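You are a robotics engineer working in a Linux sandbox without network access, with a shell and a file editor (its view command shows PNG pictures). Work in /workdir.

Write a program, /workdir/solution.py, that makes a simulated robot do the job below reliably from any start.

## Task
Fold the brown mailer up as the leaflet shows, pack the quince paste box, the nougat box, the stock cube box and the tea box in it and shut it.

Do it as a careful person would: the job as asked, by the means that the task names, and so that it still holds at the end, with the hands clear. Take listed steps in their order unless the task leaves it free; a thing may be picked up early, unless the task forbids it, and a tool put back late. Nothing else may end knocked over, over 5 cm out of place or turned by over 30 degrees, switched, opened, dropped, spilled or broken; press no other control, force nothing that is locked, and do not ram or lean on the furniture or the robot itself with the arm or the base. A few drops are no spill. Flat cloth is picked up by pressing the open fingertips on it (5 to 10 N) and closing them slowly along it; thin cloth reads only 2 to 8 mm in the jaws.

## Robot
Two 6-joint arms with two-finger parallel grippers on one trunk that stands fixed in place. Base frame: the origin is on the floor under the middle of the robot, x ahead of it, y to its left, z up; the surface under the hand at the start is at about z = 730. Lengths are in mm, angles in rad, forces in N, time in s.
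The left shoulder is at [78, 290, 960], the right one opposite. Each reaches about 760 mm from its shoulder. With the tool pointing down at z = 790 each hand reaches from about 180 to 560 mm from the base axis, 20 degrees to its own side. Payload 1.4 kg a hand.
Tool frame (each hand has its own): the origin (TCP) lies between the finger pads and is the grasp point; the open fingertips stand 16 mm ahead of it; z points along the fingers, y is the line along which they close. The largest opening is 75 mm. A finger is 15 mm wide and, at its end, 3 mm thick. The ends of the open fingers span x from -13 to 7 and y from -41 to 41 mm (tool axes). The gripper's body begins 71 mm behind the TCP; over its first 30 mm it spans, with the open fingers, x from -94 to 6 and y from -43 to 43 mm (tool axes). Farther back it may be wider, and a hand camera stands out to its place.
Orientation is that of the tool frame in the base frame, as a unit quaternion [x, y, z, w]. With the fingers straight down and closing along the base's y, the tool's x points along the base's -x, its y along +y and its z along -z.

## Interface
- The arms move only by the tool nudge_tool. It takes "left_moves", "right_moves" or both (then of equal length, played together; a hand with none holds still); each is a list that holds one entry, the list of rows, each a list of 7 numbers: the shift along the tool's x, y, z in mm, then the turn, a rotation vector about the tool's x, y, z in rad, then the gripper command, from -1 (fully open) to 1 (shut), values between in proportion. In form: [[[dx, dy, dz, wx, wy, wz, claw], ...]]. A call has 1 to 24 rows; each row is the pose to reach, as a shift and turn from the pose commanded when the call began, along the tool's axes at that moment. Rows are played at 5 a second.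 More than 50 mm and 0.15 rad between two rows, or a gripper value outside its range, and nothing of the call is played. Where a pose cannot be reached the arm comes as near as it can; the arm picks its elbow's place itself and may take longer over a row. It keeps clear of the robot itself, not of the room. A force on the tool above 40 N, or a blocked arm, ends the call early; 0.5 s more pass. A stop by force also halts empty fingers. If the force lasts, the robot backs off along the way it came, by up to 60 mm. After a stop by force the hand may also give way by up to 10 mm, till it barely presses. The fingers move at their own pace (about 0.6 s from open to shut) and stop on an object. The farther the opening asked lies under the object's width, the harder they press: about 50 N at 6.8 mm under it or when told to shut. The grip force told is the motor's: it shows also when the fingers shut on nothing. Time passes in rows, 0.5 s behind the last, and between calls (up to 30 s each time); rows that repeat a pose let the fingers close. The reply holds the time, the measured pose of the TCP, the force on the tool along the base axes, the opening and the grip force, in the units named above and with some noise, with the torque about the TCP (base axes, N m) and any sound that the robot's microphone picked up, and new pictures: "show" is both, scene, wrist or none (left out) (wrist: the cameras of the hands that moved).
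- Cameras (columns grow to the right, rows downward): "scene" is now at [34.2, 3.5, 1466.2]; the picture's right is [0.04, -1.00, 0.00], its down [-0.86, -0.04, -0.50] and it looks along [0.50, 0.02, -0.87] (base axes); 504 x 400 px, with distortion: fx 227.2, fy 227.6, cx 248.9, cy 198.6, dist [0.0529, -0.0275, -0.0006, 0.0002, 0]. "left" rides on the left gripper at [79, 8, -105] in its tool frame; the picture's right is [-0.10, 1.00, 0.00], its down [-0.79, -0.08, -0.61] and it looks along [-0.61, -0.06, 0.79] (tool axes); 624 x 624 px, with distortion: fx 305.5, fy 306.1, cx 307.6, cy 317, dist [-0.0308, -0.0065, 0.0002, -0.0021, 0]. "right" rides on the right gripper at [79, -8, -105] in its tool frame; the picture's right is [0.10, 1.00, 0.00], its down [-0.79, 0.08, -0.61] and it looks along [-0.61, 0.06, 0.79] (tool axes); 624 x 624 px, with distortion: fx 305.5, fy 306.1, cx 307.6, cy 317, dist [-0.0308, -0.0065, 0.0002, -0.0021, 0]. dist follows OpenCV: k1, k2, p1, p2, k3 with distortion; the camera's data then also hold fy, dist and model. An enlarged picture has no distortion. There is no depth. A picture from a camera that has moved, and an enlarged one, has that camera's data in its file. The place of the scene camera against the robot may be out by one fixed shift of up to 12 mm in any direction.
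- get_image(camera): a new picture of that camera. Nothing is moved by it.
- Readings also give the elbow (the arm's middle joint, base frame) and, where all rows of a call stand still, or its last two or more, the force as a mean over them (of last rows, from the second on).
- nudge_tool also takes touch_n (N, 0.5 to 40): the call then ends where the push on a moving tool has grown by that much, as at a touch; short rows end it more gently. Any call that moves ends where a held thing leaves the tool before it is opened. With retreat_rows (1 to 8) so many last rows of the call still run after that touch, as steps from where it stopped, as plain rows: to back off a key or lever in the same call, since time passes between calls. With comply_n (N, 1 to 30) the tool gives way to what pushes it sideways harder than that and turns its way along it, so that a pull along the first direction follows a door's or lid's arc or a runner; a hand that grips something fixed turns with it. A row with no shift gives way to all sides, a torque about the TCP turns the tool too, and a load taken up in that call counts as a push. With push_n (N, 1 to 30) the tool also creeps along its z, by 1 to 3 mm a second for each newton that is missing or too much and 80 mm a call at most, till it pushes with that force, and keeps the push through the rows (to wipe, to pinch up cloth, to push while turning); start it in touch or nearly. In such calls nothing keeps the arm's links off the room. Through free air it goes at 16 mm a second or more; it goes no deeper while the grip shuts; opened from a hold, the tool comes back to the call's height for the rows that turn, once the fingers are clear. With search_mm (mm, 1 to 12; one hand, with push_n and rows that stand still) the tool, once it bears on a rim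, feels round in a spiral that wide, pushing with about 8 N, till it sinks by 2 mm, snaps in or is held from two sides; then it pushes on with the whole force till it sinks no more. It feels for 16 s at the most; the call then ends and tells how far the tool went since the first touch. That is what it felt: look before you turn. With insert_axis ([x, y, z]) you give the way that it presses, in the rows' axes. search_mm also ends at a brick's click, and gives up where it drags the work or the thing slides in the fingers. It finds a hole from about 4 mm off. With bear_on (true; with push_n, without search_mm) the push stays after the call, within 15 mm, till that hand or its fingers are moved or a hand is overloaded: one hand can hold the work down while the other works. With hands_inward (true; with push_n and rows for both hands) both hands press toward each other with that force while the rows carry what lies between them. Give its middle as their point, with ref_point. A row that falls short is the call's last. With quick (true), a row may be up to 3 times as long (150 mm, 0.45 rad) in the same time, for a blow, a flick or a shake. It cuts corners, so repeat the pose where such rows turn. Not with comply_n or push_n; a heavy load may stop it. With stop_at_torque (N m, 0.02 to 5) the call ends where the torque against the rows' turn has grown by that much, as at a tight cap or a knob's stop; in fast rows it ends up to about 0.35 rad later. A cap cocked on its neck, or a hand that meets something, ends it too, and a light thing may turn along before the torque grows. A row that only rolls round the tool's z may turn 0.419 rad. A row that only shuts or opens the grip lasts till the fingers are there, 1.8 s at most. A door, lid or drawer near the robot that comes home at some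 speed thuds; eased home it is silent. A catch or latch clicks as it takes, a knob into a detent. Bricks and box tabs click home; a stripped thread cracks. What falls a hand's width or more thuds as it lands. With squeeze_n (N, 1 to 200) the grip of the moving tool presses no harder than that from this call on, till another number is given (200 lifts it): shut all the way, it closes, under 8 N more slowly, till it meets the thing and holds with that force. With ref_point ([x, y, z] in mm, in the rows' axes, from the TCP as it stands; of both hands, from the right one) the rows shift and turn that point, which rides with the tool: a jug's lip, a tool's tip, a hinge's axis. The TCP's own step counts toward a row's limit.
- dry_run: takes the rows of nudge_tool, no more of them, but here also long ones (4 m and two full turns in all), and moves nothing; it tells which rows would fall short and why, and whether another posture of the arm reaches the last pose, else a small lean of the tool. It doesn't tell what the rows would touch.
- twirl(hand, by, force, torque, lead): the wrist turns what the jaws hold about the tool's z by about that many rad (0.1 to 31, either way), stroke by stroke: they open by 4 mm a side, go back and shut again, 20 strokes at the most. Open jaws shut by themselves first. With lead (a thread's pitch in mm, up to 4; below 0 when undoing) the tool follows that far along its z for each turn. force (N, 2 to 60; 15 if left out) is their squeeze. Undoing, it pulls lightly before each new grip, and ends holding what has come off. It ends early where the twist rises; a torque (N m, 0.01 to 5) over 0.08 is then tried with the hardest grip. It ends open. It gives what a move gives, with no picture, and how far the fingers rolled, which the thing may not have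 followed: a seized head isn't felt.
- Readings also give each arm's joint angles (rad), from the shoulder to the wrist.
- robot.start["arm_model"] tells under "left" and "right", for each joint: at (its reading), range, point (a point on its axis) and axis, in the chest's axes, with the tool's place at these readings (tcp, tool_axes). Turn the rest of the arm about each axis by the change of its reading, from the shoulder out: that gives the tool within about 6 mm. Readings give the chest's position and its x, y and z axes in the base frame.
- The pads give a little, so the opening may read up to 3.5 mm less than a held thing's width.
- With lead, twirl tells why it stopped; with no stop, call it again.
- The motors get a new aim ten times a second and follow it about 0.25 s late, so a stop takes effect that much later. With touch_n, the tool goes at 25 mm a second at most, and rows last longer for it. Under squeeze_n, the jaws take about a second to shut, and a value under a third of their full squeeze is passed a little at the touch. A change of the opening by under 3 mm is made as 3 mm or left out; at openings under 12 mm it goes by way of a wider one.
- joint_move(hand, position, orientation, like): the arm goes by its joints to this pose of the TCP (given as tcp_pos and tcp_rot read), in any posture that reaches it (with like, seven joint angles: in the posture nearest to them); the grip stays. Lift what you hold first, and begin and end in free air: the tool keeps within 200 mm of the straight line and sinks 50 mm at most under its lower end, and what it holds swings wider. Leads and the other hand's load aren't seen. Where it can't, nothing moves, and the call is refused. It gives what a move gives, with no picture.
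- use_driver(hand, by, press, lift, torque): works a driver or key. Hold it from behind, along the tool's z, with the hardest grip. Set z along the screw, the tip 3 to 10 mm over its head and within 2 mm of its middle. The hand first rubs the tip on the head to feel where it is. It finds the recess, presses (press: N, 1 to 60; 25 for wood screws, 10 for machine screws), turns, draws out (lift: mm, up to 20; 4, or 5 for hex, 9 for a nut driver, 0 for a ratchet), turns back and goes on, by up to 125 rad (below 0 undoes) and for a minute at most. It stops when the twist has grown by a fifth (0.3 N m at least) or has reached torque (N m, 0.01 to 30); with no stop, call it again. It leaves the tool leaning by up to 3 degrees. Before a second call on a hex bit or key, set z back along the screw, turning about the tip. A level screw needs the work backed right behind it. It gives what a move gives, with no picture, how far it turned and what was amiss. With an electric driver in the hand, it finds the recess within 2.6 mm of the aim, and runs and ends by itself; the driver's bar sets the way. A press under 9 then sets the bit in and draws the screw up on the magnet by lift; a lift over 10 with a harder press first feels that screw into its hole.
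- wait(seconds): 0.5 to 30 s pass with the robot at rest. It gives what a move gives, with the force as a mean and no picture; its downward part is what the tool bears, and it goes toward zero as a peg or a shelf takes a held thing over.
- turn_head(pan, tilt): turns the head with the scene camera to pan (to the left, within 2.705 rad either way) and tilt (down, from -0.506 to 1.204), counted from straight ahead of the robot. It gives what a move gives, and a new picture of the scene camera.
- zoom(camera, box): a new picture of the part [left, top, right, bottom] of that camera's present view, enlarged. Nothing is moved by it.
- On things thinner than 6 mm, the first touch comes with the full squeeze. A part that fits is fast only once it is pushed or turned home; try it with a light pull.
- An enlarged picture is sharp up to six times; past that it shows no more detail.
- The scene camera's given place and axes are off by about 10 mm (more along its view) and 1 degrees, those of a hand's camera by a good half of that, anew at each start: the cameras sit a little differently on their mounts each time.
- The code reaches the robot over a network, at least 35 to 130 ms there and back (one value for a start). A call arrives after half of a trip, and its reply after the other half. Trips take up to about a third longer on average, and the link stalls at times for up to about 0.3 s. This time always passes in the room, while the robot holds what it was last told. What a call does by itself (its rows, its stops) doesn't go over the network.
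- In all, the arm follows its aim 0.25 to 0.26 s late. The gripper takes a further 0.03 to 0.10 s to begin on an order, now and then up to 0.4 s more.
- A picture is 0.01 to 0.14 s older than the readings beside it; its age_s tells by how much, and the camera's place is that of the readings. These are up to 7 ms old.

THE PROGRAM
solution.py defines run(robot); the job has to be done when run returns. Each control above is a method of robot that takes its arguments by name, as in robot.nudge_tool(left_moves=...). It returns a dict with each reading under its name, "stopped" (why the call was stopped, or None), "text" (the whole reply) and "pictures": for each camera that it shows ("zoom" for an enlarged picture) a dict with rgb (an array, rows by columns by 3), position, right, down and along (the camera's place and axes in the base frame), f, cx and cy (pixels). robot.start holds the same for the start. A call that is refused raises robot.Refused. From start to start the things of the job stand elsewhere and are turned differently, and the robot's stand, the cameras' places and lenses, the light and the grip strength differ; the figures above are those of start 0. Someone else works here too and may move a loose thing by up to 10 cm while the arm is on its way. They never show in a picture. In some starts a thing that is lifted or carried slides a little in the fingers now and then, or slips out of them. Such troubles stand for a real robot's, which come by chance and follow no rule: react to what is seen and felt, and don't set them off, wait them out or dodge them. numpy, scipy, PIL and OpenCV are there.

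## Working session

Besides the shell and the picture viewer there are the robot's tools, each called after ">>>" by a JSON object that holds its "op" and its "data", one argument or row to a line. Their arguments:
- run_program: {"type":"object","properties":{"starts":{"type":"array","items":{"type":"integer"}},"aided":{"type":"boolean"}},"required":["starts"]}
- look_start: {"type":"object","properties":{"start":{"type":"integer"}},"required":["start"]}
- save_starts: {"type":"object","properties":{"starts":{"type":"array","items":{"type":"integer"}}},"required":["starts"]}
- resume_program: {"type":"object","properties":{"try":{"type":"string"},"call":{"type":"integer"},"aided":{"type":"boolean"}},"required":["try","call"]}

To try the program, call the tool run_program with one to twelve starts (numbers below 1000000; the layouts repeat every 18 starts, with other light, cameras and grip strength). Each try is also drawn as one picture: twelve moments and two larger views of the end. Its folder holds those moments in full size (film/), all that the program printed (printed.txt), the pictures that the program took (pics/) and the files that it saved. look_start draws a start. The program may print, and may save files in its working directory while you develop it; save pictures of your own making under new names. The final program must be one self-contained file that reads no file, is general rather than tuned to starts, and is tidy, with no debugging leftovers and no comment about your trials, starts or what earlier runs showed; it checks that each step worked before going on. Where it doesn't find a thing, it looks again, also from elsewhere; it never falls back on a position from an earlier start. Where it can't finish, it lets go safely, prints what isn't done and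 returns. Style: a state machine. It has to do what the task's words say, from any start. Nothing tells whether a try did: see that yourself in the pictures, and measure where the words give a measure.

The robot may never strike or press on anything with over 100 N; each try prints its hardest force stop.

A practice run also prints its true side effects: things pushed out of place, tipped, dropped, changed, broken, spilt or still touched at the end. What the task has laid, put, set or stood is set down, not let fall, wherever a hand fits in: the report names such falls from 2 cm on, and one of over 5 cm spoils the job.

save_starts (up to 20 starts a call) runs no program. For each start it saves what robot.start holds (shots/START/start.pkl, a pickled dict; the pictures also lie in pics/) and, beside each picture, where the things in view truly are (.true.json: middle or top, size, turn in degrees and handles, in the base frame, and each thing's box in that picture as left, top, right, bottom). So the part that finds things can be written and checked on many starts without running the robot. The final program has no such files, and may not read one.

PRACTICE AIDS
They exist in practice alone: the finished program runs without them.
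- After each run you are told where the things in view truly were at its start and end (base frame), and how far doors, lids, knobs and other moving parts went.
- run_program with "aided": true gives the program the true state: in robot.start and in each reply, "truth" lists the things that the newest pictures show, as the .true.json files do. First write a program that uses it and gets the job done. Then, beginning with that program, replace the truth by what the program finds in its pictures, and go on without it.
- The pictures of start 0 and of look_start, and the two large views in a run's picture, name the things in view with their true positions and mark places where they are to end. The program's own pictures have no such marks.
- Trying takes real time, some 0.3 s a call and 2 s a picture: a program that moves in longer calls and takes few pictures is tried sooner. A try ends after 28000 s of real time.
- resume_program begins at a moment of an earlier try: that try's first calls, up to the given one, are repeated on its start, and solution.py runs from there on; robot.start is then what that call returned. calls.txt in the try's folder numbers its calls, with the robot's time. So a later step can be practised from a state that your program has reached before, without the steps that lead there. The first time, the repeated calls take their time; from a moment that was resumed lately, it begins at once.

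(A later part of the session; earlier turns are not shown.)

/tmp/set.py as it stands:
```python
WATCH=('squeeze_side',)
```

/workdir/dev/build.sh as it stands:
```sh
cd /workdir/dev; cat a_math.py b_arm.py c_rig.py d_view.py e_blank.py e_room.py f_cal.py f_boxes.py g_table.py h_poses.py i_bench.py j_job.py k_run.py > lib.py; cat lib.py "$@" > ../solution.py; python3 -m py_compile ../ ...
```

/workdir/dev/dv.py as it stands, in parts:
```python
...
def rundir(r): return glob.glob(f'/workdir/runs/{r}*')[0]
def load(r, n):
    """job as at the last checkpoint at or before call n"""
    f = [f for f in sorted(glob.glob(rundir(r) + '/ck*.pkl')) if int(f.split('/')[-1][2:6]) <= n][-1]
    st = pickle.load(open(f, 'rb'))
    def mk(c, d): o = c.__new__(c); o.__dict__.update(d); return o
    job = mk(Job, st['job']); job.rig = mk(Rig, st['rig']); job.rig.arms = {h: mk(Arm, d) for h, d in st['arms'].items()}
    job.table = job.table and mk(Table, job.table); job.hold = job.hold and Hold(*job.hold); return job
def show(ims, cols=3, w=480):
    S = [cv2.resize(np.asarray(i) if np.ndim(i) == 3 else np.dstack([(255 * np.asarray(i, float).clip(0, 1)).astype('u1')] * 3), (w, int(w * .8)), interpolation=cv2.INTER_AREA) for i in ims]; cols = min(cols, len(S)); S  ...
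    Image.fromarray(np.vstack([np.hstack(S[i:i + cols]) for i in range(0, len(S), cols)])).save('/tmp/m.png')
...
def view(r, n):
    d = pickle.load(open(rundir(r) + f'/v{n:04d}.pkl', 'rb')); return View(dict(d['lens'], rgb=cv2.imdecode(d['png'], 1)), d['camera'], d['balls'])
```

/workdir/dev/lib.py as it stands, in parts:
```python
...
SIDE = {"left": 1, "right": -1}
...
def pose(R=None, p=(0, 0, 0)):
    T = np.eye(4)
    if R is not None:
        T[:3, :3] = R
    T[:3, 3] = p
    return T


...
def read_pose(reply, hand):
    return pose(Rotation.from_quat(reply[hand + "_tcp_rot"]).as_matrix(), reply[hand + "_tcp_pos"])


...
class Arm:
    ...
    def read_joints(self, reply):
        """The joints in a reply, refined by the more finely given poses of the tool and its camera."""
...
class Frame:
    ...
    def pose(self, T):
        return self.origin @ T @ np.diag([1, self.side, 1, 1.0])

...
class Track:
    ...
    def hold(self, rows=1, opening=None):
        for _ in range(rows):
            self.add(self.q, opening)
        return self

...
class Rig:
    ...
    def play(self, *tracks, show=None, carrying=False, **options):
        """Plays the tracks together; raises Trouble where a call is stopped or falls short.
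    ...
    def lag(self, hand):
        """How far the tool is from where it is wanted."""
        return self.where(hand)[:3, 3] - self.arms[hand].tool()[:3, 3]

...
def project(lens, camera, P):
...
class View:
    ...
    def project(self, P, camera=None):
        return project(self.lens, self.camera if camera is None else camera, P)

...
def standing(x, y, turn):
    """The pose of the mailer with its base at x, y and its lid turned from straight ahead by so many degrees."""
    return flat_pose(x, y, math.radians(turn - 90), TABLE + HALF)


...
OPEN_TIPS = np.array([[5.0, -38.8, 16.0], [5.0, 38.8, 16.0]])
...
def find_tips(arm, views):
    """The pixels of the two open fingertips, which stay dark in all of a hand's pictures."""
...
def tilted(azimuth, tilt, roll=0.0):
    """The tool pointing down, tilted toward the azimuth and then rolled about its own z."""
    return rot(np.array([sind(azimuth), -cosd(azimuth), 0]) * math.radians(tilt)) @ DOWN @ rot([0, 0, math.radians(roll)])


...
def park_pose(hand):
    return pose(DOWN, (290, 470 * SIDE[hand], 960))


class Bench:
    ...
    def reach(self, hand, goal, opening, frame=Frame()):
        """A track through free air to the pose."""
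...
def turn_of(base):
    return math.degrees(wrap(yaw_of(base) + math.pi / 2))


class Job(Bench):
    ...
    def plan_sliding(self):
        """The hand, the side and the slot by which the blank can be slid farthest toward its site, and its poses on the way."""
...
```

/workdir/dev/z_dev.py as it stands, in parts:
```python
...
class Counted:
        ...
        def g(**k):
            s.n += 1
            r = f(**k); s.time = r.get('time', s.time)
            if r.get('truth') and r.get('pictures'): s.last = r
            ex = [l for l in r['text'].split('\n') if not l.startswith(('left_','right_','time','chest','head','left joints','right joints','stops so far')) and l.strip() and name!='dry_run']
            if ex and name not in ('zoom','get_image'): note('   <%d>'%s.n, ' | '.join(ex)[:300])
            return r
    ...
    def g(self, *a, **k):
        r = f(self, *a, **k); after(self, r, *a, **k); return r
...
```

```bash
cd /workdir/dev; cat z_dev.py dv.py res.sh sm.py lg.sh lg2.sh lg3.sh sheet.py
```

```text
# ================================================================ development harness
import pickle, time, os, traceback
from PIL import Image
np.set_printoptions(precision=1, suppress=True, linewidth=190)
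SHORT = {'front wall':'front','back wall':'back','lid':'lid','tuck flap':'tuck'}
for _h in SIDE:
    SHORT.update({_h+' outer wall':_h+' outer',_h+' wall top':_h+' top',_h+' inner wall':_h+' inner',_h+' lid wing':_h+' wing',_h+' front ear':_h+' front ear',_h+' back ear':_h+' back ear'})
def abbr(n): return n.replace('left ','L').replace('right ','R').replace('front ear','fe').replace('back ear','be')
LOG = open('log.txt', 'w')
def note(*a): print(*a, file=LOG, flush=True)
class Counted:
    def __init__(s, robot, n=0):
        s.r = robot; s.n = n; s.start = robot.start; s.Refused = robot.Refused; s.last = robot.start; s.time = 0; s.pics = []
    def __getattr__(s, name):
        f = getattr(s.r, name)
        def g(**k):
            s.n += 1
            r = f(**k); s.time = r.get('time', s.time)
            if r.get('truth') and r.get('pictures'): s.last = r
            ex = [l for l in r['text'].split('\n') if not l.startswith(('left_','right_','time','chest','head','left joints','right joints','stops so far')) and l.strip() and name!='dry_run']
            if ex and name not in ('zoom','get_image'): note('   <%d>'%s.n, ' | '.join(ex)[:300])
            return r
        return g
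def truth(reply):
    th = {t['name']: t for t in reply.get('truth', [])}
    return th, {SHORT[n[13:]]: t['now'] for n, t in th.items() if 'now' in t and n[13:] in SHORT}
def say(rig, tag=''):
    th, ang = truth(rig.robot.last); m = th.get('brown mailer', {})
    note(f'[{rig.robot.n}] {tag}', m.get('centre'), m.get('yaw'), m.get('tilt'), ' '.join(f'{abbr(n)}={a:.{DIG[0]}f}' for n, a in sorted(ang.items()) if abs(a) > 1.2))
def sketch(view, im, base=None, ang={}, col=(0,255,255)):
    for n, T in panel_poses(base, ang).items():
        P = np.array(PANELS[n][3], float); P = np.c_[P, np.zeros(len(P))]
        cv2.polylines(im, [np.round(view.project(carry(T, P)) * 8).astype('i4')], True, col, 1, cv2.LINE_AA, 3)
def keep(rig, im, tag):
    im = (255 * (im / 255.) ** .75).astype('u1'); im = cv2.resize(im, (int(400*im.shape[1]/im.shape[0]),400), interpolation=cv2.INTER_AREA)
    cv2.putText(im, f'{rig.robot.n} {tag}', (4, 16), 0, .55, (255, 255, 0), 2); Image.fromarray(im).save(f'k{rig.robot.n:04d}_{tag.split()[0]}.jpg', quality=90)
def checkpoint(job, state):
    r = job.rig.robot; job.rig.robot = None; rep = job.rig.reply
    job.rig.reply = {k: v for k, v in rep.items() if k != 'pictures'}
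    st = dict(job=dict(job.__dict__, rig=None, table=job.table and job.table.__dict__, hold=job.hold and tuple(job.hold)), rig=dict(job.rig.__dict__, arms=None), arms={h: dict(a.__dict__) for h, a in job.rig.arms.items()}, n=r.n, state=state)
    pickle.dump(st, open(f'ck{r.n:04d}_{state}.pkl', 'wb')); job.rig.robot = r; job.rig.reply = rep
def restore(robot, path):
    st = pickle.load(open(path, 'rb'))
    def mk(c, d): o = c.__new__(c); o.__dict__.update(d); return o
    job = Job.__new__(Job); job.rig = mk(Rig, st['rig']); job.rig.arms = {h: mk(Arm, d) for h, d in st['arms'].items()}
    rig = job.rig; job.__dict__.update(st['job']); job.rig = rig
    job.table = job.table and mk(Table, job.table); job.hold = job.hold and Hold(*job.hold)
    job.rig.robot = Counted(robot, st['n']); return job, st['state']
STATE = ['']; DIG = [0]
def wrap_method(cls, name, after):
    f = getattr(cls, name)
    def g(self, *a, **k):
        r = f(self, *a, **k); after(self, r, *a, **k); return r
    setattr(cls, name, g)
def after_look(rig, v, *a):
    rig.robot.view = v; pickle.dump(dict(lens=v.lens, png=cv2.imencode('.png', v.rgb)[1], camera=v.camera, balls=v.balls), open(f'v{rig.robot.n:04d}.pkl', 'wb'))
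wrap_method(Rig, 'hand_view', after_look)
wrap_method(Rig, 'look', after_look)
def after_locate(job, d, *loose):
    v = job.rig.robot.view; im = v.rgb.copy(); sketch(v, im, job.base, job.angles); keep(job.rig, im, STATE[0] + ' locate')
    say(job.rig, f'  locate {job.base[:2, 3]} turn {turn_of(job.base):.1f} d={d:.1f} share={SHARE[0]:.2f} ' + ' '.join(f'{k}={job.angles[k]:.0f}' for k in loose) + ' | true')
wrap_method(Bench, 'locate', after_locate)
SHARE = [0]; _fit_mailer = fit_mailer
def fit_mailer(*a, **k):
    r = _fit_mailer(*a, **k); SHARE[0] = r[2]; return r
_fit_box = fit_box
def fit_box(view, name, near):
    r = _fit_box(view, name, near); t = truth(RIG[0].robot.last)[0].get(name, {})
    note(f'[{RIG[0].robot.n}]   fit_box', name, None if r is None else (r[:3, 3], round(math.degrees(yaw_of(r)), 1)), '| true', t.get('centre'), t.get('yaw'), t.get('tilt'))
    if 'dist' in view.lens or r is None:
        im = view.rgb.copy()
        if r is not None:
            L, W, H = BOXES[name]; cv2.polylines(im, [view.project(carry(r, [(a*L/2, b*W/2, H/2) for a, b in ((1,1),(1,-1),(-1,-1),(-1,1))])).round().astype('i4')], True, (0,255,255), 1)
        keep(RIG[0], im, STATE[0] + ' box')
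    return r
_calibrate = calibrate
def calibrate(arm, views):
    r = _calibrate(arm, views); note('   calibrate', arm.hand, len(views), r); return r
def after_play(rig, reply, *tracks, **k):
    moving = {t.arm.hand: len(t.rows) for t in tracks if t.rows}
    B = JOB[0].base[:3, :3] if JOB[0].base is not None else np.eye(3)
    note(f'[{rig.robot.n}]  ', [f for f in traceback.extract_stack() if f.name not in ('g', 'after_play', 'fine')][-1].name, ' '.join(f"{h[0]}:{moving.get(h, 0)} w={rig.width(h):.1f} lag={(rig.lag(h) @ B).round().astype(int)} F={(np.array(reply[h + '_contact_force']) @ B).round().astype(int)}" for h in SIDE if h in moving or rig.arms[h].force.any()))
    if STATE[0] in WATCH:
        job = JOB[0]; v = rig.look(corners(job.base, job.angles), 40); keep(rig, v.rgb, STATE[0] + ' watch'); say(rig, '  watch')
wrap_method(Rig, 'play', after_play)
_play = Rig.play
def fine(rig, *tracks, **k):
    n = FINE.get(STATE[0]); tracks = [t for t in tracks if t.rows]
    if not n: return _play(rig, *tracks, **k)
    for i in range(0, max(len(t.rows) for t in tracks), n):
        parts = [Track(t.arm) for t in tracks]
        for p, t in zip(parts, tracks): p.rows = t.rows[i:i + n] or t.rows[-1:]
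        r = _play(rig, *parts, **k)
    return r
Rig.play = fine; FINE = {}
RIG = [None]; JOB = [None]; RESUME = None; STOP = None; WATCH = ()
def enter(job, state):
    STATE[0] = state; checkpoint(job, state); note(f'== {state} call {job.rig.robot.n} t={job.rig.robot.time:.0f} cpu={time.process_time():.0f}')
    if state == STOP: raise KeyboardInterrupt
for _s in STATES:
    def _mk(_s=_s, f=getattr(Job, _s)):
        def g(self):
            enter(self, _s)
            try: return f(self)
            except Exception as e:
                where = ','.join(f'{fr.name}:{fr.lineno}' for fr in traceback.extract_tb(e.__traceback__)[1:] if fr.name != 'g')
                note('!!', _s, repr(e), where); print('!!', self.rig.robot.n, _s, str(e)[:110], where[-60:])
                if self.base is not None:
                    v = self.rig.look(corners(self.base, self.angles), 80); keep(self.rig, v.rgb, _s + ' FAIL'); say(self.rig, 'FAIL')
                raise
        return g
    setattr(Job, _s, _mk())
def run(robot):
    if RESUME: job, state = restore(robot, RESUME)
    else: job, state = Job(Counted(robot)), 'survey'
    RIG[0], JOB[0] = job.rig, job
    try: work(job, state)
    except KeyboardInterrupt: pass
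    v = job.rig.look(corners(job.base, job.angles), 60); keep(job.rig, v.rgb, 'end'); say(job.rig, 'END'); note('time', job.rig.robot.time)
"""offline helpers"""
from lib import *
import pickle, glob, json, os
from PIL import Image
np.set_printoptions(precision=2, suppress=True, linewidth=190)
def rundir(r): return glob.glob(f'/workdir/runs/{r}*')[0]
def load(r, n):
    """job as at the last checkpoint at or before call n"""
    f = [f for f in sorted(glob.glob(rundir(r) + '/ck*.pkl')) if int(f.split('/')[-1][2:6]) <= n][-1]
    st = pickle.load(open(f, 'rb'))
    def mk(c, d): o = c.__new__(c); o.__dict__.update(d); return o
    job = mk(Job, st['job']); job.rig = mk(Rig, st['rig']); job.rig.arms = {h: mk(Arm, d) for h, d in st['arms'].items()}
    job.table = job.table and mk(Table, job.table); job.hold = job.hold and Hold(*job.hold); return job
def show(ims, cols=3, w=480):
    S = [cv2.resize(np.asarray(i) if np.ndim(i) == 3 else np.dstack([(255 * np.asarray(i, float).clip(0, 1)).astype('u1')] * 3), (w, int(w * .8)), interpolation=cv2.INTER_AREA) for i in ims]; cols = min(cols, len(S)); S += [S[0] * 0] * (-len(S) % cols)
    Image.fromarray(np.vstack([np.hstack(S[i:i + cols]) for i in range(0, len(S), cols)])).save('/tmp/m.png')
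def pic(r, name):
    f = rundir(r) + '/pics/' + name; j = json.load(open(f + '.json')); j['rgb'] = np.array(Image.open(f + '.png').convert('RGB')); return j
def view(r, n):
    d = pickle.load(open(rundir(r) + f'/v{n:04d}.pkl', 'rb')); return View(dict(d['lens'], rgb=cv2.imdecode(d['png'], 1)), d['camera'], d['balls'])
# res.sh RUN CALL 'python settings'
f=$(ls /workdir/runs/$1*/ck$(printf %04d $2)_*.pkl | tail -1)
echo "RESUME='$f'; $3" > /tmp/set.py; sh /workdir/dev/build.sh z_dev.py /tmp/set.py; echo $f
"""one line per run: states reached, troubles, final angles"""
import sys,glob,re
for r in sys.argv[1:]:
    for d in sorted(glob.glob(f'/workdir/runs/{r}*')):
        L=open(d+'/log.txt').read().split('\n')
        st=[l.split()[1]+':'+l.split()[3] for l in L if l.startswith('== ')]
        cnt={}
        for s in st: cnt.setdefault(s.split(':')[0],[]).append(s.split(':')[1])
        print(d.split('/')[-1],' '.join(k+':'+','.join(v) for k,v in cnt.items() if k not in('survey','lay_out')))
        for l in L:
            if l.startswith('!!') or 'FAIL' in l or ' END' in l or 'thud' in l or ('stopped' in l and 'held thing' not in l) or 'out of reach' in l: print('    ',l[:210])
cat /workdir/runs/$1*/log.txt | grep -v "held thing left the tool; the commanded pose is now the measured one$" | sed -E 's/ l:0 w=2.2 lag=[^F]*F=\[[^]]*\]//; s/ r:0 w=2.2 lag=[^F]*F=\[[^]]*\]//; s/\.0([],  ])/\1/g; s/ [LR]wing=-?[12](\.[0-9])?\b//g' | cut -c1-${2:-200}
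sh /workdir/dev/lg.sh $1 ${2:-200} | sed -E 's/\[4[0-9]+, [-0-9]+, 73[0-9]\] -?[0-9]+ 0 //'
sh /workdir/dev/lg2.sh $1 ${2:-200} | sed -E "s/ [lr]:0 w=2[^]]*\][^]]*\]//; s/ [LR](be|fe)=(89|90)(\.[0-9])?//g; s/ front=[0-9.]+//"
"""sheet.py RUN [from [to]] : contact sheet of the kept pictures."""
import sys, glob, cv2, numpy as np
from PIL import Image
d = glob.glob(f'/workdir/runs/{sys.argv[1]}*')[0]; lo = int(sys.argv[2]) if len(sys.argv) > 2 else 0; hi = int(sys.argv[3]) if len(sys.argv) > 3 else 9999
F = [f for f in sorted(glob.glob(d + '/k*.jpg')) if lo <= int(f.split('/')[-1][1:5]) <= hi][-12:]
cols = 4 if len(F) > 6 else 3 if len(F) > 2 else len(F); w = 380 if cols == 4 else 480
S = [cv2.resize(np.array(Image.open(f)), (w, int(w * .8)), interpolation=cv2.INTER_AREA) for f in F]; S += [S[0] * 0] * (-len(S) % cols)
Image.fromarray(np.vstack([np.hstack(S[i:i + cols]) for i in range(0, len(S), cols)])).save('/tmp/m.png'); print(len(F))
```

```bash
cd /workdir/dev; python3 sm.py 100; sh lg.sh 100_start4 220 | tail -32
```

```text
100_start1 calibrate:4,15 clear:27,42,57,72,87 place:95,102 lift:103 walls:112 prop:123 ears:133,181 raise_side:149,195 roll_side:158,202 squeeze_side:159,203 lock_side:175,226 pack:233,248,263,278,302 wings:302,317,331 tuck:331 crease:336 shut:342
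     [348] END [412.0, 2.0, 731.0] -90.0 0 Lfe=90 Linner=87 Louter=90 Ltop=92 Lwing=89 Rfe=90 Rinner=98 Router=90 Rtop=81 Rwing=89
100_start2 calibrate:4,14 clear:25,40,55,70,85 place:93,100,106 lift:107 walls:116 prop:125 ears:135,183 raise_side:152,197 roll_side:159,204 squeeze_side:160,205 lock_side:177,220 pack:227,242,257,272,296 wings:296,311,325 tuck:325 crease:330 shut:338
     [344] END [414.0, -7.0, 731.0] -90.0 0 Lfe=90 Louter=90 Ltop=84 Rfe=90 Rinner=100 Router=90 Rtop=79 Rwing=89
100_start3 calibrate:4,16 clear:28,43,58,73 place:81,88,98,107,116,125,134,143,152,161,170,179,188,197,206,215,224,233,242,251,260,269,278,287,296,305,314,323,332,341,350,359,368,377,386,395,404,413,422,431,440,449,458,467,476,485,494,503,512,521,530,539
     [549] END [383.0, 196.0, 732.0] 180.0 0 
100_start4 calibrate:4,15 clear:28,43,58,73,89 place:97,104,110 lift:111 walls:120 prop:129 ears:139,184 raise_side:154,198 roll_side:161,205 squeeze_side:162,206 lock_side:178,221 pack:228,243
     !! pack Trouble('the tea box is not between the fingers') pack:1755,pick:1343,check_grip:1351
     [249] FAIL [417.0, -4.0, 731.0] -63.0 0 front=90 Lbe=90 Ltop=80 Rbe=90 Rfe=90 Rinner=96 Router=90 Rtop=84
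     [250] END [417.0, -4.0, 731.0] -63.0 0 front=90 Lbe=90 Ltop=80 Rbe=90 Rfe=90 Rinner=96 Router=90 Rtop=84
100_start5 calibrate:4,15 clear:26,41,56,71,86 place:94,101 lift:102 walls:111 prop:120 ears:130 raise_side:145 roll_side:152 squeeze_side:153 lock_side:179
     !! lock_side Trouble('the left side wall has not clicked') lock_side:1708
     [186] FAIL [426.0, -6.0, 732.0] -92.0 0 front=86 Lbe=90 Lfe=90 Linner=104 Louter=90 Ltop=76
     [187] END [426.0, -6.0, 732.0] -92.0 0 front=86 Lbe=90 Lfe=90 Linner=104 Louter=90 Ltop=76
100_start9 calibrate:4,15 clear:28,43,58,77
     !! clear Trouble('no way is found to put the stock cube box aside') clear:1471
     [86] FAIL [422.0, -60.0, 731.0] 111.0 0 
     [87] END [422.0, -60.0, 731.0] 111.0 0 
[222]   lock_side l:0 w=2.1 lag=[ 4  0 -1] F=[ 1  0 14] r:4 w=0 lag=[ 8 -4 -5] F=[ 1 -1  0]
[223]   lock_side l:0 w=2.1 lag=[ 5  0 -1] F=[ 1  1 14] r:18 w=0 lag=[ 1 -2 -1] F=[-1  2 -2]
[224]   park l:0 w=2.1 lag=[ 5  0 -2] F=[ 1  0 15] r:16 w=74.6 lag=[-1 -7 21] F=[0 0 0]
[225]   bring l:14 w=2.1 lag=[ 2 -3  0] F=[-2  0  3]
[226]   let_go l:7 w=30.2 lag=[ 0 -5 -2] F=[ 0  1 -2]
[227]   park l:15 w=74.9 lag=[ 2 -3  5] F=[1 0 0]
[228]   locate [421.9  -2.8] turn 26.9 d=4.2 share=0.97 back=89 lid=-0 | true [417, -4, 731] -63 0 Lbe=90 Linner=99 Louter=90 Ltop=80
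== pack call 228 t=458 cpu=15
[230]   fit_box quince paste box (array([491.6, 431.9, 739.5]), 0.1) | true [490, 433, 739] -180 0
[231]   locate [421.8  -2.8] turn 26.9 d=0.1 share=0.97 lid=-0 | true [417, -4, 731] -63 0 Lbe=90 Linner=99 Louter=90 Ltop=80
[232]   pick l:10 w=74.9 lag=[ 1 -4  2] F=[0 1 2]
[232]   fit_box quince paste box (array([490.5, 433.1, 739.5]), 0.6) | true [490, 433, 739] -180 0
[233]   pick l:10 w=51.2 lag=[-1 -3  3] F=[1 0 2]
[234]   pick l:3 w=51.2 lag=[-1 -6 -2] F=[ 1 -1 -2]
[235]   pack l:21 w=51 lag=[-2 -6 -7] F=[-1 -2  0]
[236]   locate [422.   -2.9] turn 26.8 d=0.3 share=1.00 lid=-0 | true [417, -4, 731] -63 0 back=89 front=90 Lbe=90 Lfe=90 Linner=99 Louter=90 Ltop=80
[237]   pack l:1 w=51 lag=[-2 -6 -7] F=[-1 -1  0]
[238]   set_down l:11 w=51 lag=[-3 -6  6] F=[-1 -1  6]
[239]   pack l:3 w=56.9 lag=[-1 -5  2] F=[0 0 1]
[240]   pack l:7 w=56.9 lag=[-1 -5 -5] F=[ 2  0 -1]
[241]   park l:17 w=74.9 lag=[ 2 -3  7] F=[ 0 -4 -2]
[242]   locate [421.9  -2.9] turn 26.9 d=0.2 share=0.97 lid=-0 | true [417, -4, 731] -63 0 Lbe=90 Linner=99 Louter=90 Ltop=80
== pack call 243 t=484 cpu=17
[245]   fit_box tea box (array([ 501.1, -437.1,  739.5]), 0.2) | true [495, -437, 739] 0 0
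[246]   locate [421.9  -2.9] turn 26.9 d=0.1 share=0.98 lid=-0 | true [417, -4, 731] -63 0 Lbe=90 Linner=99 Louter=90 Ltop=80
[247]   pick r:10 w=74.6 lag=[  3 -12  16] F=[0 0 1]
[247]   fit_box tea box (array([ 498.3, -434. ,  739.5]), -0.1) | true [495, -437, 739] 0 0
[248]   pick r:10 w=46.5 lag=[  5 -14  17] F=[0 0 2]
!! pack Trouble('the tea box is not between the fingers') pack:1755,pick:1343,check_grip:1351
[249] FAIL [417, -4, 731] -63 0 front=90 Lbe=90 Ltop=80 Rbe=90 Rfe=90 Rinner=96 Router=90 Rtop=84
[250] END [417, -4, 731] -63 0 front=90 Lbe=90 Ltop=80 Rbe=90 Rfe=90 Rinner=96 Router=90 Rtop=84
time 490.7
```

```bash
cd /workdir/dev; awk '/== raise_side call 198/,/== pack call 228/' ../runs/100_start4/log.txt | cut -c1-260
```

```text
== raise_side call 198 t=403 cpu=13
[199]   raise_side l:5 w=2.1 lag=[-1 -2 -2] F=[ 0  0 -2] r:9 w=0.0 lag=[ 3 -4 -2] F=[ 1 -1  1]
[200]   raise_side r:6 w=0.0 lag=[ 4 -5 -3] F=[ 2  1 -2]
[201]   raise_side l:9 w=2.1 lag=[-5 -2 -1] F=[-4  0 16] r:4 w=0.0 lag=[ 5 -4 -6] F=[ 1  1 -3]
[202]   locate [425.2   9.9] turn -6.1 d=5.7 share=0.81 right outer=13 right inner=7 back=87 lid=2 | true [421.0, 9.0, 734.0] -96.0 2 front=90 Lbe=90 Lfe=90 Linner=99 Louter=90 Ltop=80 Rfe=84 Rinner=7 Router=14 Rtop=8
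[203]   raise_side l:0 w=2.1 lag=[-5 -2 -1] F=[-3  0 16] r:15 w=0.0 lag=[ 2 -4 -4] F=[ 2 -1  0]
[204]   raise_side l:2 w=2.1 lag=[-1  1 -1] F=[ 0 -2 15] r:0 w=0.0 lag=[ 2 -4 -4] F=[3 0 0]
[205]   locate [425.4  11.1] turn -6.1 d=1.2 share=0.91 back=87 lid=2 | true [421.0, 9.0, 733.0] -96.0 2 front=90 Lfe=90 Linner=99 Louter=90 Ltop=80 Rbe=90 Rfe=90 Rinner=3 Router=90 Rtop=4
== roll_side call 205 t=415 cpu=14
[206]   roll_side l:0 w=2.1 lag=[-1  1 -1] F=[ 0 -2 14] r:24 w=29.9 lag=[  2  -9 -10] F=[-1  1  2]
== squeeze_side call 206 t=421 cpu=14
[207]   squeeze_side l:0 w=2.1 lag=[-1  1 -1] F=[ 0 -1 15] r:4 w=24.2 lag=[ 1 -8 -2] F=[ 2 -3  3]
[208]   watch [421.0, 9.0, 732.0] -96.0 0 front=88 Lfe=90 Linner=99 Louter=90 Ltop=80 Rbe=90 Rfe=90 Rinner=60 Router=90 Rtop=99
[209]   squeeze_side l:0 w=2.1 lag=[-2  1 -1] F=[-1  0 15] r:4 w=24.2 lag=[-3 -4  1] F=[ 3 -3  3]
[210]   watch [423.0, 10.0, 732.0] -95.0 0 front=88 Lfe=90 Linner=99 Louter=90 Ltop=80 Rbe=90 Rfe=90 Rinner=63 Router=90 Rtop=96
[211]   squeeze_side l:0 w=2.1 lag=[-2  1 -1] F=[ 0 -1 14] r:4 w=21.3 lag=[-4 -3  2] F=[ 3 -2  4]
[212]   watch [424.0, 11.0, 732.0] -95.0 0 front=88 Lfe=90 Linner=99 Louter=90 Ltop=80 Rbe=94 Rfe=94 Rinner=77 Router=91 Rtop=86
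[213]   squeeze_side l:0 w=2.1 lag=[-2  1 -1] F=[ 1  0 15] r:4 w=17.2 lag=[-3 -2  2] F=[-1  1  3]
[214]   watch [424.0, 11.0, 732.0] -94.0 0 front=88 Lfe=90 Linner=99 Louter=90 Ltop=80 Rbe=92 Rfe=92 Rinner=98 Router=90 Rtop=73
[215]   squeeze_side l:0 w=2.1 lag=[-2  1 -2] F=[-1 -1 15] r:4 w=13.8 lag=[-3 -2  2] F=[-2  2  2]
[216]   watch [424.0, 11.0, 732.0] -94.0 0 front=88 Lfe=90 Linner=99 Louter=90 Ltop=80 Rbe=91 Rfe=91 Rinner=106 Router=90 Rtop=69
   <217> heard: click, click | stopped in row 11 (right hand): the held thing left the tool; the commanded pose is now the measured one
[218]   squeeze_side l:0 w=2.1 lag=[6 0 0] F=[ 1  1 13] r:16 w=13.0 lag=[  7 -10  -7] F=[ 1 -1 -2]
[219]   watch [420.0, 1.0, 737.0] -96.0 3 front=90 Lfe=90 Linner=99 Louter=90 Ltop=80 Rbe=90 Rfe=90 Rinner=97 Router=90 Rtop=84
[220]   squeeze_side l:0 w=2.1 lag=[ 5  0 -1] F=[ 2  0 14] r:5 w=29.9 lag=[ 7 -5 -6] F=[-1  1 -1]
[221]   watch [420.0, 1.0, 736.0] -97.0 3 front=90 Lfe=90 Linner=99 Louter=90 Ltop=80 Rbe=90 Rfe=90 Rinner=96 Router=90 Rtop=84
== lock_side call 221 t=438 cpu=14
[222]   lock_side l:0 w=2.1 lag=[ 4  0 -1] F=[ 1  0 14] r:4 w=0.0 lag=[ 8 -4 -5] F=[ 1 -1  0]
[223]   lock_side l:0 w=2.1 lag=[ 5  0 -1] F=[ 1  1 14] r:18 w=0.0 lag=[ 1 -2 -1] F=[-1  2 -2]
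[224]   park l:0 w=2.1 lag=[ 5  0 -2] F=[ 1  0 15] r:16 w=74.6 lag=[-1 -7 21] F=[0 0 0]
[225]   bring l:14 w=2.1 lag=[ 2 -3  0] F=[-2  0  3]
[226]   let_go l:7 w=30.2 lag=[ 0 -5 -2] F=[ 0  1 -2]
[227]   park l:15 w=74.9 lag=[ 2 -3  5] F=[1 0 0]
[228]   locate [421.9  -2.8] turn 26.9 d=4.2 share=0.97 back=89 lid=-0 | true [417.0, -4.0, 731.0] -63.0 0 Lbe=90 Linner=99 Louter=90 Ltop=80
== pack call 228 t=458 cpu=15
```

```bash
cd /workdir/dev; cat > /tmp/x.py <<'E'
def work(job, state):
    rig = job.rig
    for hand in SIDE:
        arm = rig.arms[hand]
        def loop(tag):
            rig.play(job.reach(hand, pose(tilted(0, 20), (420, 380*SIDE[hand], 900)), 75).hold(2))
            T = read_pose(rig.reply, hand); print(hand, tag, 'out', rig.lag(hand).round(1), np.degrees(arm.read_joints(rig.reply) - arm.q).round(2))
            rig.play(job.reach(hand, park_pose(hand), 75).hold(2))
            print(hand, tag, 'park', rig.lag(hand).round(1), np.degrees(arm.read_joints(rig.reply) - arm.q).round(2))
        loop('before')
        t = rig.reply['time']
        like = np.array(rig.reply[hand + '_joint angles']).tolist()
        r = rig.reply = rig.robot.joint_move(hand=hand, position=arm.aim[:3, 3].tolist(), orientation=Rotation.from_matrix(arm.aim[:3, :3]).as_quat().tolist(), like=like)
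        print([l for l in r['text'].split('\n') if not l.startswith(('left_', 'right_'))][:4], r['time'] - t, rig.lag(hand).round(1))
        loop('after')
E
sh res.sh 100_start4 228 ""; sh build.sh z_dev.py /tmp/set.py /tmp/x.py
```

```text
/workdir/runs/100_start4/ck0228_pack.pkl
```

>>> {"op": "resume_program", "data": {
  "try": "100_start4",
  "call": 228,
  "aided": true
}}

```text
start 4: the program ran to its end; ended at 477 s after 11 calls; force stops 0; side effects: none; picture: runs/101_start4/film.png
truly, at the start (base frame, mm): brown mailer middle [420.0, -18.0, 731.0], turned 135.0 degrees; quince paste box middle [510.0, 369.0, 739.0], turned 177.0 degrees; brown mailer inside top [417.0, -21.0, 733.0], turned 135.0 degrees; nougat box middle [421.0, -336.0, 739.0], turned 80.0 degrees; stock cube box middle [382.0, 404.0, 739.0], turned 110.0 degrees; tea box middle [584.0, -266.0, 739.0], turned -46.0 degrees; brown mailer right front ear middle [394.0, 126.0, 731.0], turned to -0.0 degrees (shut 90.0, open 0.0); brown mailer right wall top middle [307.0, 95.0, 731.0], turned to 0.0 degrees (shut 90.0, open 0.0); brown mailer right inner wall middle [285.0, 117.0, 731.0], turned to 0.0 degrees (shut 90.0, open 0.0); brown mailer right outer wall middle [330.0, 72.0, 731.0], turned to -0.0 degrees (shut 90.0, open 0.0); brown mailer front wall middle [480.0, 42.0, 731.0], turned to 0.0 degrees (shut 90.0, open 0.0); brown mailer lid middle [300.0, -137.0, 731.0], turned to -0.0 degrees (shut 90.0, open 0.0); brown mailer tuck flap middle [244.0, -193.0, 731.0], turned to -0.0 degrees (shut 90.0, open 0.0); brown mailer right back ear middle [276.0, 8.0, 731.0], turned to 0.0 degrees (shut 90.0, open 0.0); brown mailer back wall middle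 [359.0, -78.0, 731.0], turned to -0.0 degrees (shut 90.0, open 0.0); brown mailer left lid wing middle [376.0, -214.0, 731.0], turned to 0.0 degrees (shut 90.0, open 0.0)
truly, at the end (base frame, mm): brown mailer middle [417.0, -4.0, 731.0], turned -63.0 degrees; quince paste box middle [490.0, 433.0, 739.0], turned -180.0 degrees; brown mailer inside top [421.0, -2.0, 733.0], turned -63.0 degrees; nougat box middle [344.0, -436.0, 739.0], turned -1.0 degrees; stock cube box middle [347.0, 433.0, 739.0], turned 0.0 degrees; tea box middle [495.0, -437.0, 739.0], turned 0.0 degrees; brown mailer left lid wing middle [422.0, 119.0, 844.0], turned to -1.1 degrees (shut 90.0, open 0.0); brown mailer left wall top middle [375.0, 81.0, 789.0], turned to 80.5 degrees (shut 90.0, open 0.0); brown mailer left back ear middle [403.0, 96.0, 759.0], turned to 89.5 degrees (shut 90.0, open 0.0); brown mailer left outer wall middle [373.0, 84.0, 760.0], turned to 89.6 degrees (shut 90.0, open 0.0); brown mailer right front ear middle [431.0, -103.0, 759.0], turned to 89.5 degrees (shut 90.0, open 0.0); brown mailer left inner wall middle [376.0, 78.0, 762.0], turned to 98.7 degrees (shut 90.0, open 0.0)
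truly, parts that move: brown mailer right front ear turns from 90 (shut) to 0 (open) degrees: -0 at the start, -0 to 93.9 on the way, 89.5 at the end; brown mailer right wall top turns from 90 (shut) to 0 (open) degrees: 0 at the start, -1.1 to 98.8 on the way, 83.7 at the end; brown mailer right inner wall turns from 90 (shut) to 0 (open) degrees: 0 at the start, -0.5 to 106.2 on the way, 95.5 at the end; brown mailer right outer wall turns from 90 (shut) to 0 (open) degrees: -0 at the start, -3.1 to 90.6 on the way, 89.5 at the end; brown mailer front wall turns from 90 (shut) to 0 (open) degrees: 0 at the start, -3.4 to 121.9 on the way, 89.7 at the end; brown mailer lid turns from 90 (shut) to 0 (open) degrees: -0 at the start, -1.4 to 4.2 on the way, -0.9 at the end; brown mailer tuck flap turns from 90 (shut) to 0 (open) degrees: -0 at the start, -0 to 0.1 on the way, 0.1 at the end; brown mailer right back ear turns from 90 (shut) to 0 (open) degrees: 0 at the start, -96.5 to 158.1 on the way, 89.5 at the end
left before out [-1.7 -3.2  3.3] [ 0.7 -0.6 -0.   0.8  0.7  0.1]
left before park [-2.2 -0.9  4.9] [ 0.5 -0.6 -0.3  0.8  1.   0.5]
['time: 463.3', 'chest position: [-0.1, -0.0, 960.1]', 'chest axes: [[1.0, 0.0, 0.0], [0.0, 1.0, 0.0], [0.0, 0.0, 1.0]]', 'head pan, tilt: [0.066, 1.061]'] 0.9000000000000341 [-1.9  1.1  5.1]
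left after out [-0.3 -0.3  0. ] [-0.1  0.2 -0.3  0.5 -0.3 -0.3]
left after park [-1.  -1.1 -0.6] [ 0.2 -0.2  0.4 -0.1  0.3  0.5]
right before out [-7.8 -2.3 12.5] [ 1.  -1.9 -0.7  3.   3.6  0.2]
right before park [-8.3  2.2 21.5] [ 1.5 -3.  -1.3  3.1  3.8  1.5]
['time: 472.8', 'chest position: [-0.1, -0.0, 960.1]', 'chest axes: [[1.0, 0.0, 0.0], [0.0, 1.0, 0.0], [0.0, 0.0, 1.0]]', 'head pan, tilt: [0.066, 1.061]'] 0.9000000000000341 [-0.1 -2.2  9. ]
right after out [-0.9  1.5  0.3] [ 0.1 -0.1 -0.   0.3 -0.2  0.2]
right after park [-1.9  0.6  4.4] [-0.  -0.4 -0.5  1.   0.2 -0.1]
```

```bash
cd /workdir/dev; awk '/== place call 81/,/== place call 116/' ../runs/100_start3/log.txt | cut -c1-200; grep -c "held thing" ../runs/100_start{1,2,4,5}/log.txt; python3 sheet.py 100_start3 81 110
```

```text
== place call 81 t=135 cpu=8
[82]   locate [313.3 133. ] turn -29.3 d=0.0 share=0.96  | true [303.0, 139.0, 731.0] -120.0 0 
[83]   place l:16 w=14.1 lag=[ 1 -1  0] F=[1 1 0]
[84]   locate [313.  132.9] turn -29.2 d=0.4 share=0.76  | true [303.0, 139.0, 731.0] -120.0 0 
[87]   place l:67 w=14.1 lag=[ 3 -1  0] F=[ 1  0 -2]
[88]   park l:18 w=74.7 lag=[ 0  1 -1] F=[-1  0 -1]
== place call 88 t=161 cpu=9
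[92]   locate [362.6 190.5] turn -58.1 d=157.8 share=0.97  | true [352.0, 196.0, 732.0] -148.0 0 
[93]   place l:13 w=14.4 lag=[ 2 -2  0] F=[ 0 -1  1]
[94]   locate [362.  190.4] turn -57.8 d=0.7 share=0.95  | true [352.0, 196.0, 732.0] -148.0 0 
[97]   place l:56 w=14.4 lag=[ 4  2 -1] F=[ 1  0 -2]
[98]   park l:18 w=75.0 lag=[0 0 1] F=[ 1  2 -1]
== place call 98 t=182 cpu=10
[102]   locate [384.4 196.6] turn -69.4 d=128.6 share=0.95  | true [374.0, 202.0, 732.0] -160.0 0 
[103]   place l:12 w=14.4 lag=[ 2 -2  0] F=[0 1 1]
[104]   locate [383.7 196.6] turn -69.2 d=0.7 share=0.91  | true [374.0, 202.0, 732.0] -160.0 0 
[106]   place l:47 w=14.4 lag=[ 3  1 -1] F=[ 0  0 -1]
[107]   park l:18 w=74.7 lag=[0 0 0] F=[ 0  0 -1]
== place call 107 t=201 cpu=10
[111]   locate [387.2 196.7] turn -71.7 d=122.5 share=0.96  | true [377.0, 202.0, 732.0] -162.0 0 
[112]   place l:12 w=14.4 lag=[ 2 -1  2] F=[-2  2 -1]
[113]   locate [386.6 196.8] turn -71.5 d=0.7 share=0.93  | true [377.0, 202.0, 732.0] -162.0 0 
[115]   place l:47 w=14.4 lag=[3 1 0] F=[ 0 -1 -1]
[116]   park l:18 w=75.0 lag=[0 0 1] F=[-1 -2 -1]
== place call 116 t=220 cpu=11
../runs/100_start1/log.txt:4
../runs/100_start2/log.txt:7
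../runs/100_start4/log.txt:3
../runs/100_start5/log.txt:2
6
```

View /tmp/m.png

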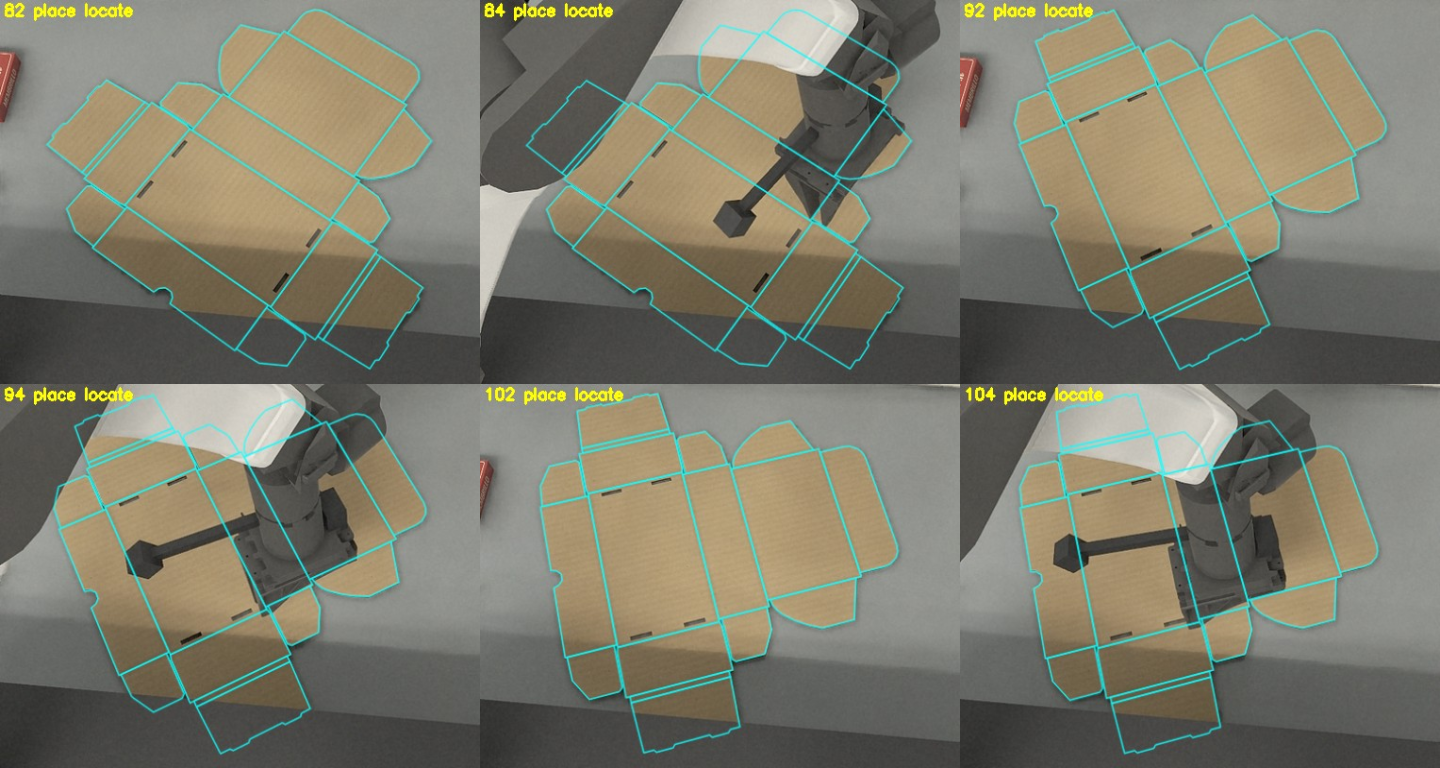

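```bash
cd /workdir/dev; grep "locate" ../runs/100_start3/log.txt | awk 'NR%2==1' | cut -c1-130 | sed -n '1,60p' | awk 'NR<12 || NR%6==0'; cat > s.py <<'E'
from dv import *
job = load('100_start3', 107)
print(job.site[:3,3], turn_of(job.site), job.table.near, job.work_x)
job.base = standing(387.2, 196.7, -71.7)
hand, side, slot, way = job.plan_sliding()
print(hand, side, slot, len(way), way[-1][:3,3], turn_of(way[-1]))
for h,a in job.rig.arms.items(): print(h, a.errors)
E
python3 s.py
```

```text
[16]   locate [307.6 137.5] turn -29.3 d=0.1 share=0.98  | true [303.0, 139.0, 731.0] -120.0 0 
[82]   locate [313.3 133. ] turn -29.3 d=0.0 share=0.96  | true [303.0, 139.0, 731.0] -120.0 0 
[92]   locate [362.6 190.5] turn -58.1 d=157.8 share=0.97  | true [352.0, 196.0, 732.0] -148.0 0 
[102]   locate [384.4 196.6] turn -69.4 d=128.6 share=0.95  | true [374.0, 202.0, 732.0] -160.0 0 
[111]   locate [387.2 196.7] turn -71.7 d=122.5 share=0.96  | true [377.0, 202.0, 732.0] -162.0 0 
[120]   locate [388.2 196.7] turn -72.7 d=119.6 share=0.95  | true [378.0, 202.0, 732.0] -163.0 0 
[129]   locate [390.  196.3] turn -74.5 d=114.6 share=0.97  | true [380.0, 202.0, 732.0] -165.0 0 
[138]   locate [390.4 196.4] turn -75.1 d=112.9 share=0.98  | true [380.0, 202.0, 732.0] -165.0 0 
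[147]   locate [391.1 196.4] turn -76.0 d=110.3 share=0.98  | true [381.0, 202.0, 732.0] -166.0 0 
[156]   locate [392.  196.3] turn -77.0 d=107.7 share=0.97  | true [382.0, 202.0, 732.0] -167.0 0 
[165]   locate [392.1 196.7] turn -77.5 d=106.4 share=0.97  | true [382.0, 202.0, 732.0] -168.0 0 
[174]   locate [390.9 196.2] turn -77.7 d=105.4 share=0.97  | true [381.0, 202.0, 732.0] -168.0 0 
[228]   locate [392.  194.9] turn -81.3 d=94.9 share=0.97  | true [382.0, 200.0, 732.0] -172.0 0 
[282]   locate [394.2 192.8] turn -85.0 d=84.3 share=0.92  | true [384.0, 198.0, 732.0] -175.0 0 
[336]   locate [393.7 192.2] turn -86.5 d=79.8 share=0.94  | true [383.0, 198.0, 732.0] -177.0 0 
[390]   locate [393.7 191.8] turn -88.0 d=75.5 share=0.95  | true [383.0, 197.0, 732.0] -178.0 0 
[444]   locate [394.3 191.1] turn -89.0 d=72.5 share=0.97  | true [384.0, 196.0, 732.0] -179.0 0 
[498]   locate [393.8 190.7] turn -89.6 d=70.6 share=0.97  | true [383.0, 196.0, 732.0] -180.0 0 
[395.  155.  731.4] -104.99999999999999 215.0 425
left 1 (29.5, 1, 1) 6 [401.83 152.72 731.4 ] -111.87549354156992
left [ 21.91 -10.73  -3.05  -0.    -0.01   0.    -0.02   0.02   0.03   0.02  22.28  10.22 -12.22   0.02   0.01  -0.     2.12   3.57  30.41  -0.    -0.02   0.04]
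right [10.23 -5.79 -3.65  0.   -0.02  0.   -0.02  0.02 -0.02 -0.    1.17 -0.43 -0.17 -0.   -0.01  0.01 -2.04  0.6  -1.51 -0.   -0.   -0.  ]
```

View /workdir/runs/100_start3/film.png

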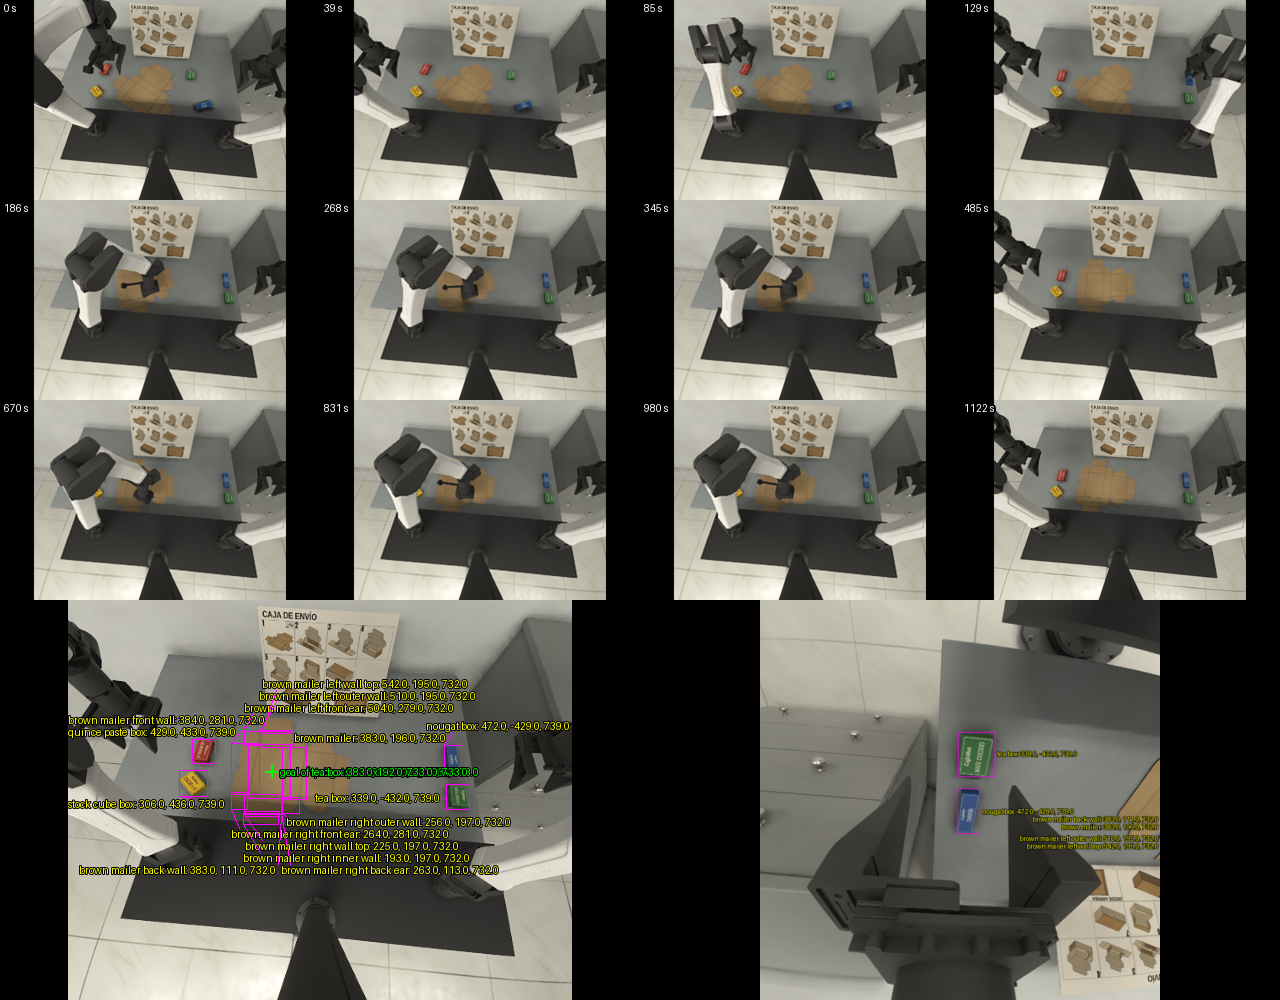

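```bash
cd /workdir/dev; grep calibrate ../runs/100_start*/log.txt | grep -v "==\|lag" | cut -c1-150; ls ../runs/100_start3/v00[012]*; cat > s.py <<'E'
from dv import *
import sys
ims=[]
for r in ('100_start3','100_start5','100_start4'):
  job = load(r, 4)
  fs = sorted(glob.glob(rundir(r)+'/v00[012]*.pkl'))
  views=[view(r,int(f[-8:-4])) for f in fs]
  groups=[];cur=[]
  for v in views:
    if 'dist' in v.lens and v.width==624: cur.append(v)
    elif cur: groups.append(cur); cur=[]
  for hand,vs in zip(SIDE,groups):
    arm=job.rig.arms[hand]
    t=find_tips(arm,vs); g=project(vs[0].lens, arm.mount, OPEN_TIPS)
    print(r,hand,len(vs),(t-g).round(1).tolist())
    b=np.max([v.grey for v in vs],0); im=np.dstack([b]*3).astype('u1')
    x0=int(g[:,0].min()-40); y0=int(g[:,1].min()-50)
    im=cv2.resize(im[y0:y0+150,x0:x0+250],None,fx=3,fy=3,interpolation=cv2.INTER_CUBIC)
    for p in t: cv2.circle(im,tuple(((p-(x0,y0))*3+1).round().astype(int)),5,(255,0,0),1)
    for p in g: cv2.circle(im,tuple(((p-(x0,y0))*3+1).round().astype(int)),5,(0,255,0),1)
    ims.append(im)
show(ims,3,500)
E
python3 s.py
```

```text
../runs/100_start1/log.txt:   calibrate left 8 (8, np.float64(0.7652341426449659))
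../runs/100_start1/log.txt:   calibrate right 8 (8, np.float64(0.7743216367245224))
../runs/100_start2/log.txt:   calibrate left 7 (7, np.float64(0.5614265538369387))
../runs/100_start2/log.txt:   calibrate right 7 (7, np.float64(0.7438622996916575))
../runs/100_start3/log.txt:   calibrate left 8 (8, np.float64(0.9898311626822768))
../runs/100_start3/log.txt:   calibrate right 8 (8, np.float64(1.2822724066413604))
../runs/100_start4/log.txt:   calibrate left 8 (8, np.float64(0.7732259671723868))
../runs/100_start4/log.txt:   calibrate right 8 (8, np.float64(0.7737282313830353))
../runs/100_start5/log.txt:   calibrate left 8 (8, np.float64(0.6881713486698976))
../runs/100_start5/log.txt:   calibrate right 7 (7, np.float64(0.6673179596672713))
../runs/100_start9/log.txt:   calibrate left 8 (8, np.float64(0.9184994395983423))
../runs/100_start9/log.txt:   calibrate right 8 (8, np.float64(0.8663816845111499))
../runs/100_start3/v0002.pkl
../runs/100_start3/v0003.pkl
../runs/100_start3/v0004.pkl
../runs/100_start3/v0005.pkl
../runs/100_start3/v0006.pkl
../runs/100_start3/v0007.pkl
../runs/100_start3/v0009.pkl
../runs/100_start3/v0011.pkl
../runs/100_start3/v0012.pkl
../runs/100_start3/v0013.pkl
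../runs/100_start3/v0014.pkl
../runs/100_start3/v0016.pkl
../runs/100_start3/v0017.pkl
../runs/100_start3/v0018.pkl
../runs/100_start3/v0019.pkl
../runs/100_start3/v0020.pkl
../runs/100_start3/v0022.pkl
../runs/100_start3/v0023.pkl
../runs/100_start3/v0024.pkl
../runs/100_start3/v0025.pkl
../runs/100_start3/v0027.pkl
../runs/100_start3/v0028.pkl
../runs/100_start3/v0029.pkl
100_start3 left 8 [[-24.5, -11.0], [19.4, -25.7]]
100_start3 right 8 [[5.5, -2.8], [3.6, -2.1]]
100_start5 left 8 [[9.8, -12.8], [11.2, -14.2]]
100_start5 right 7 [[-1.6, -2.3], [9.0, -1.1]]
100_start4 left 8 [[-13.4, -8.3], [2.8, -12.1]]
100_start4 right 8 [[2.3, -3.8], [6.5, -2.4]]
```

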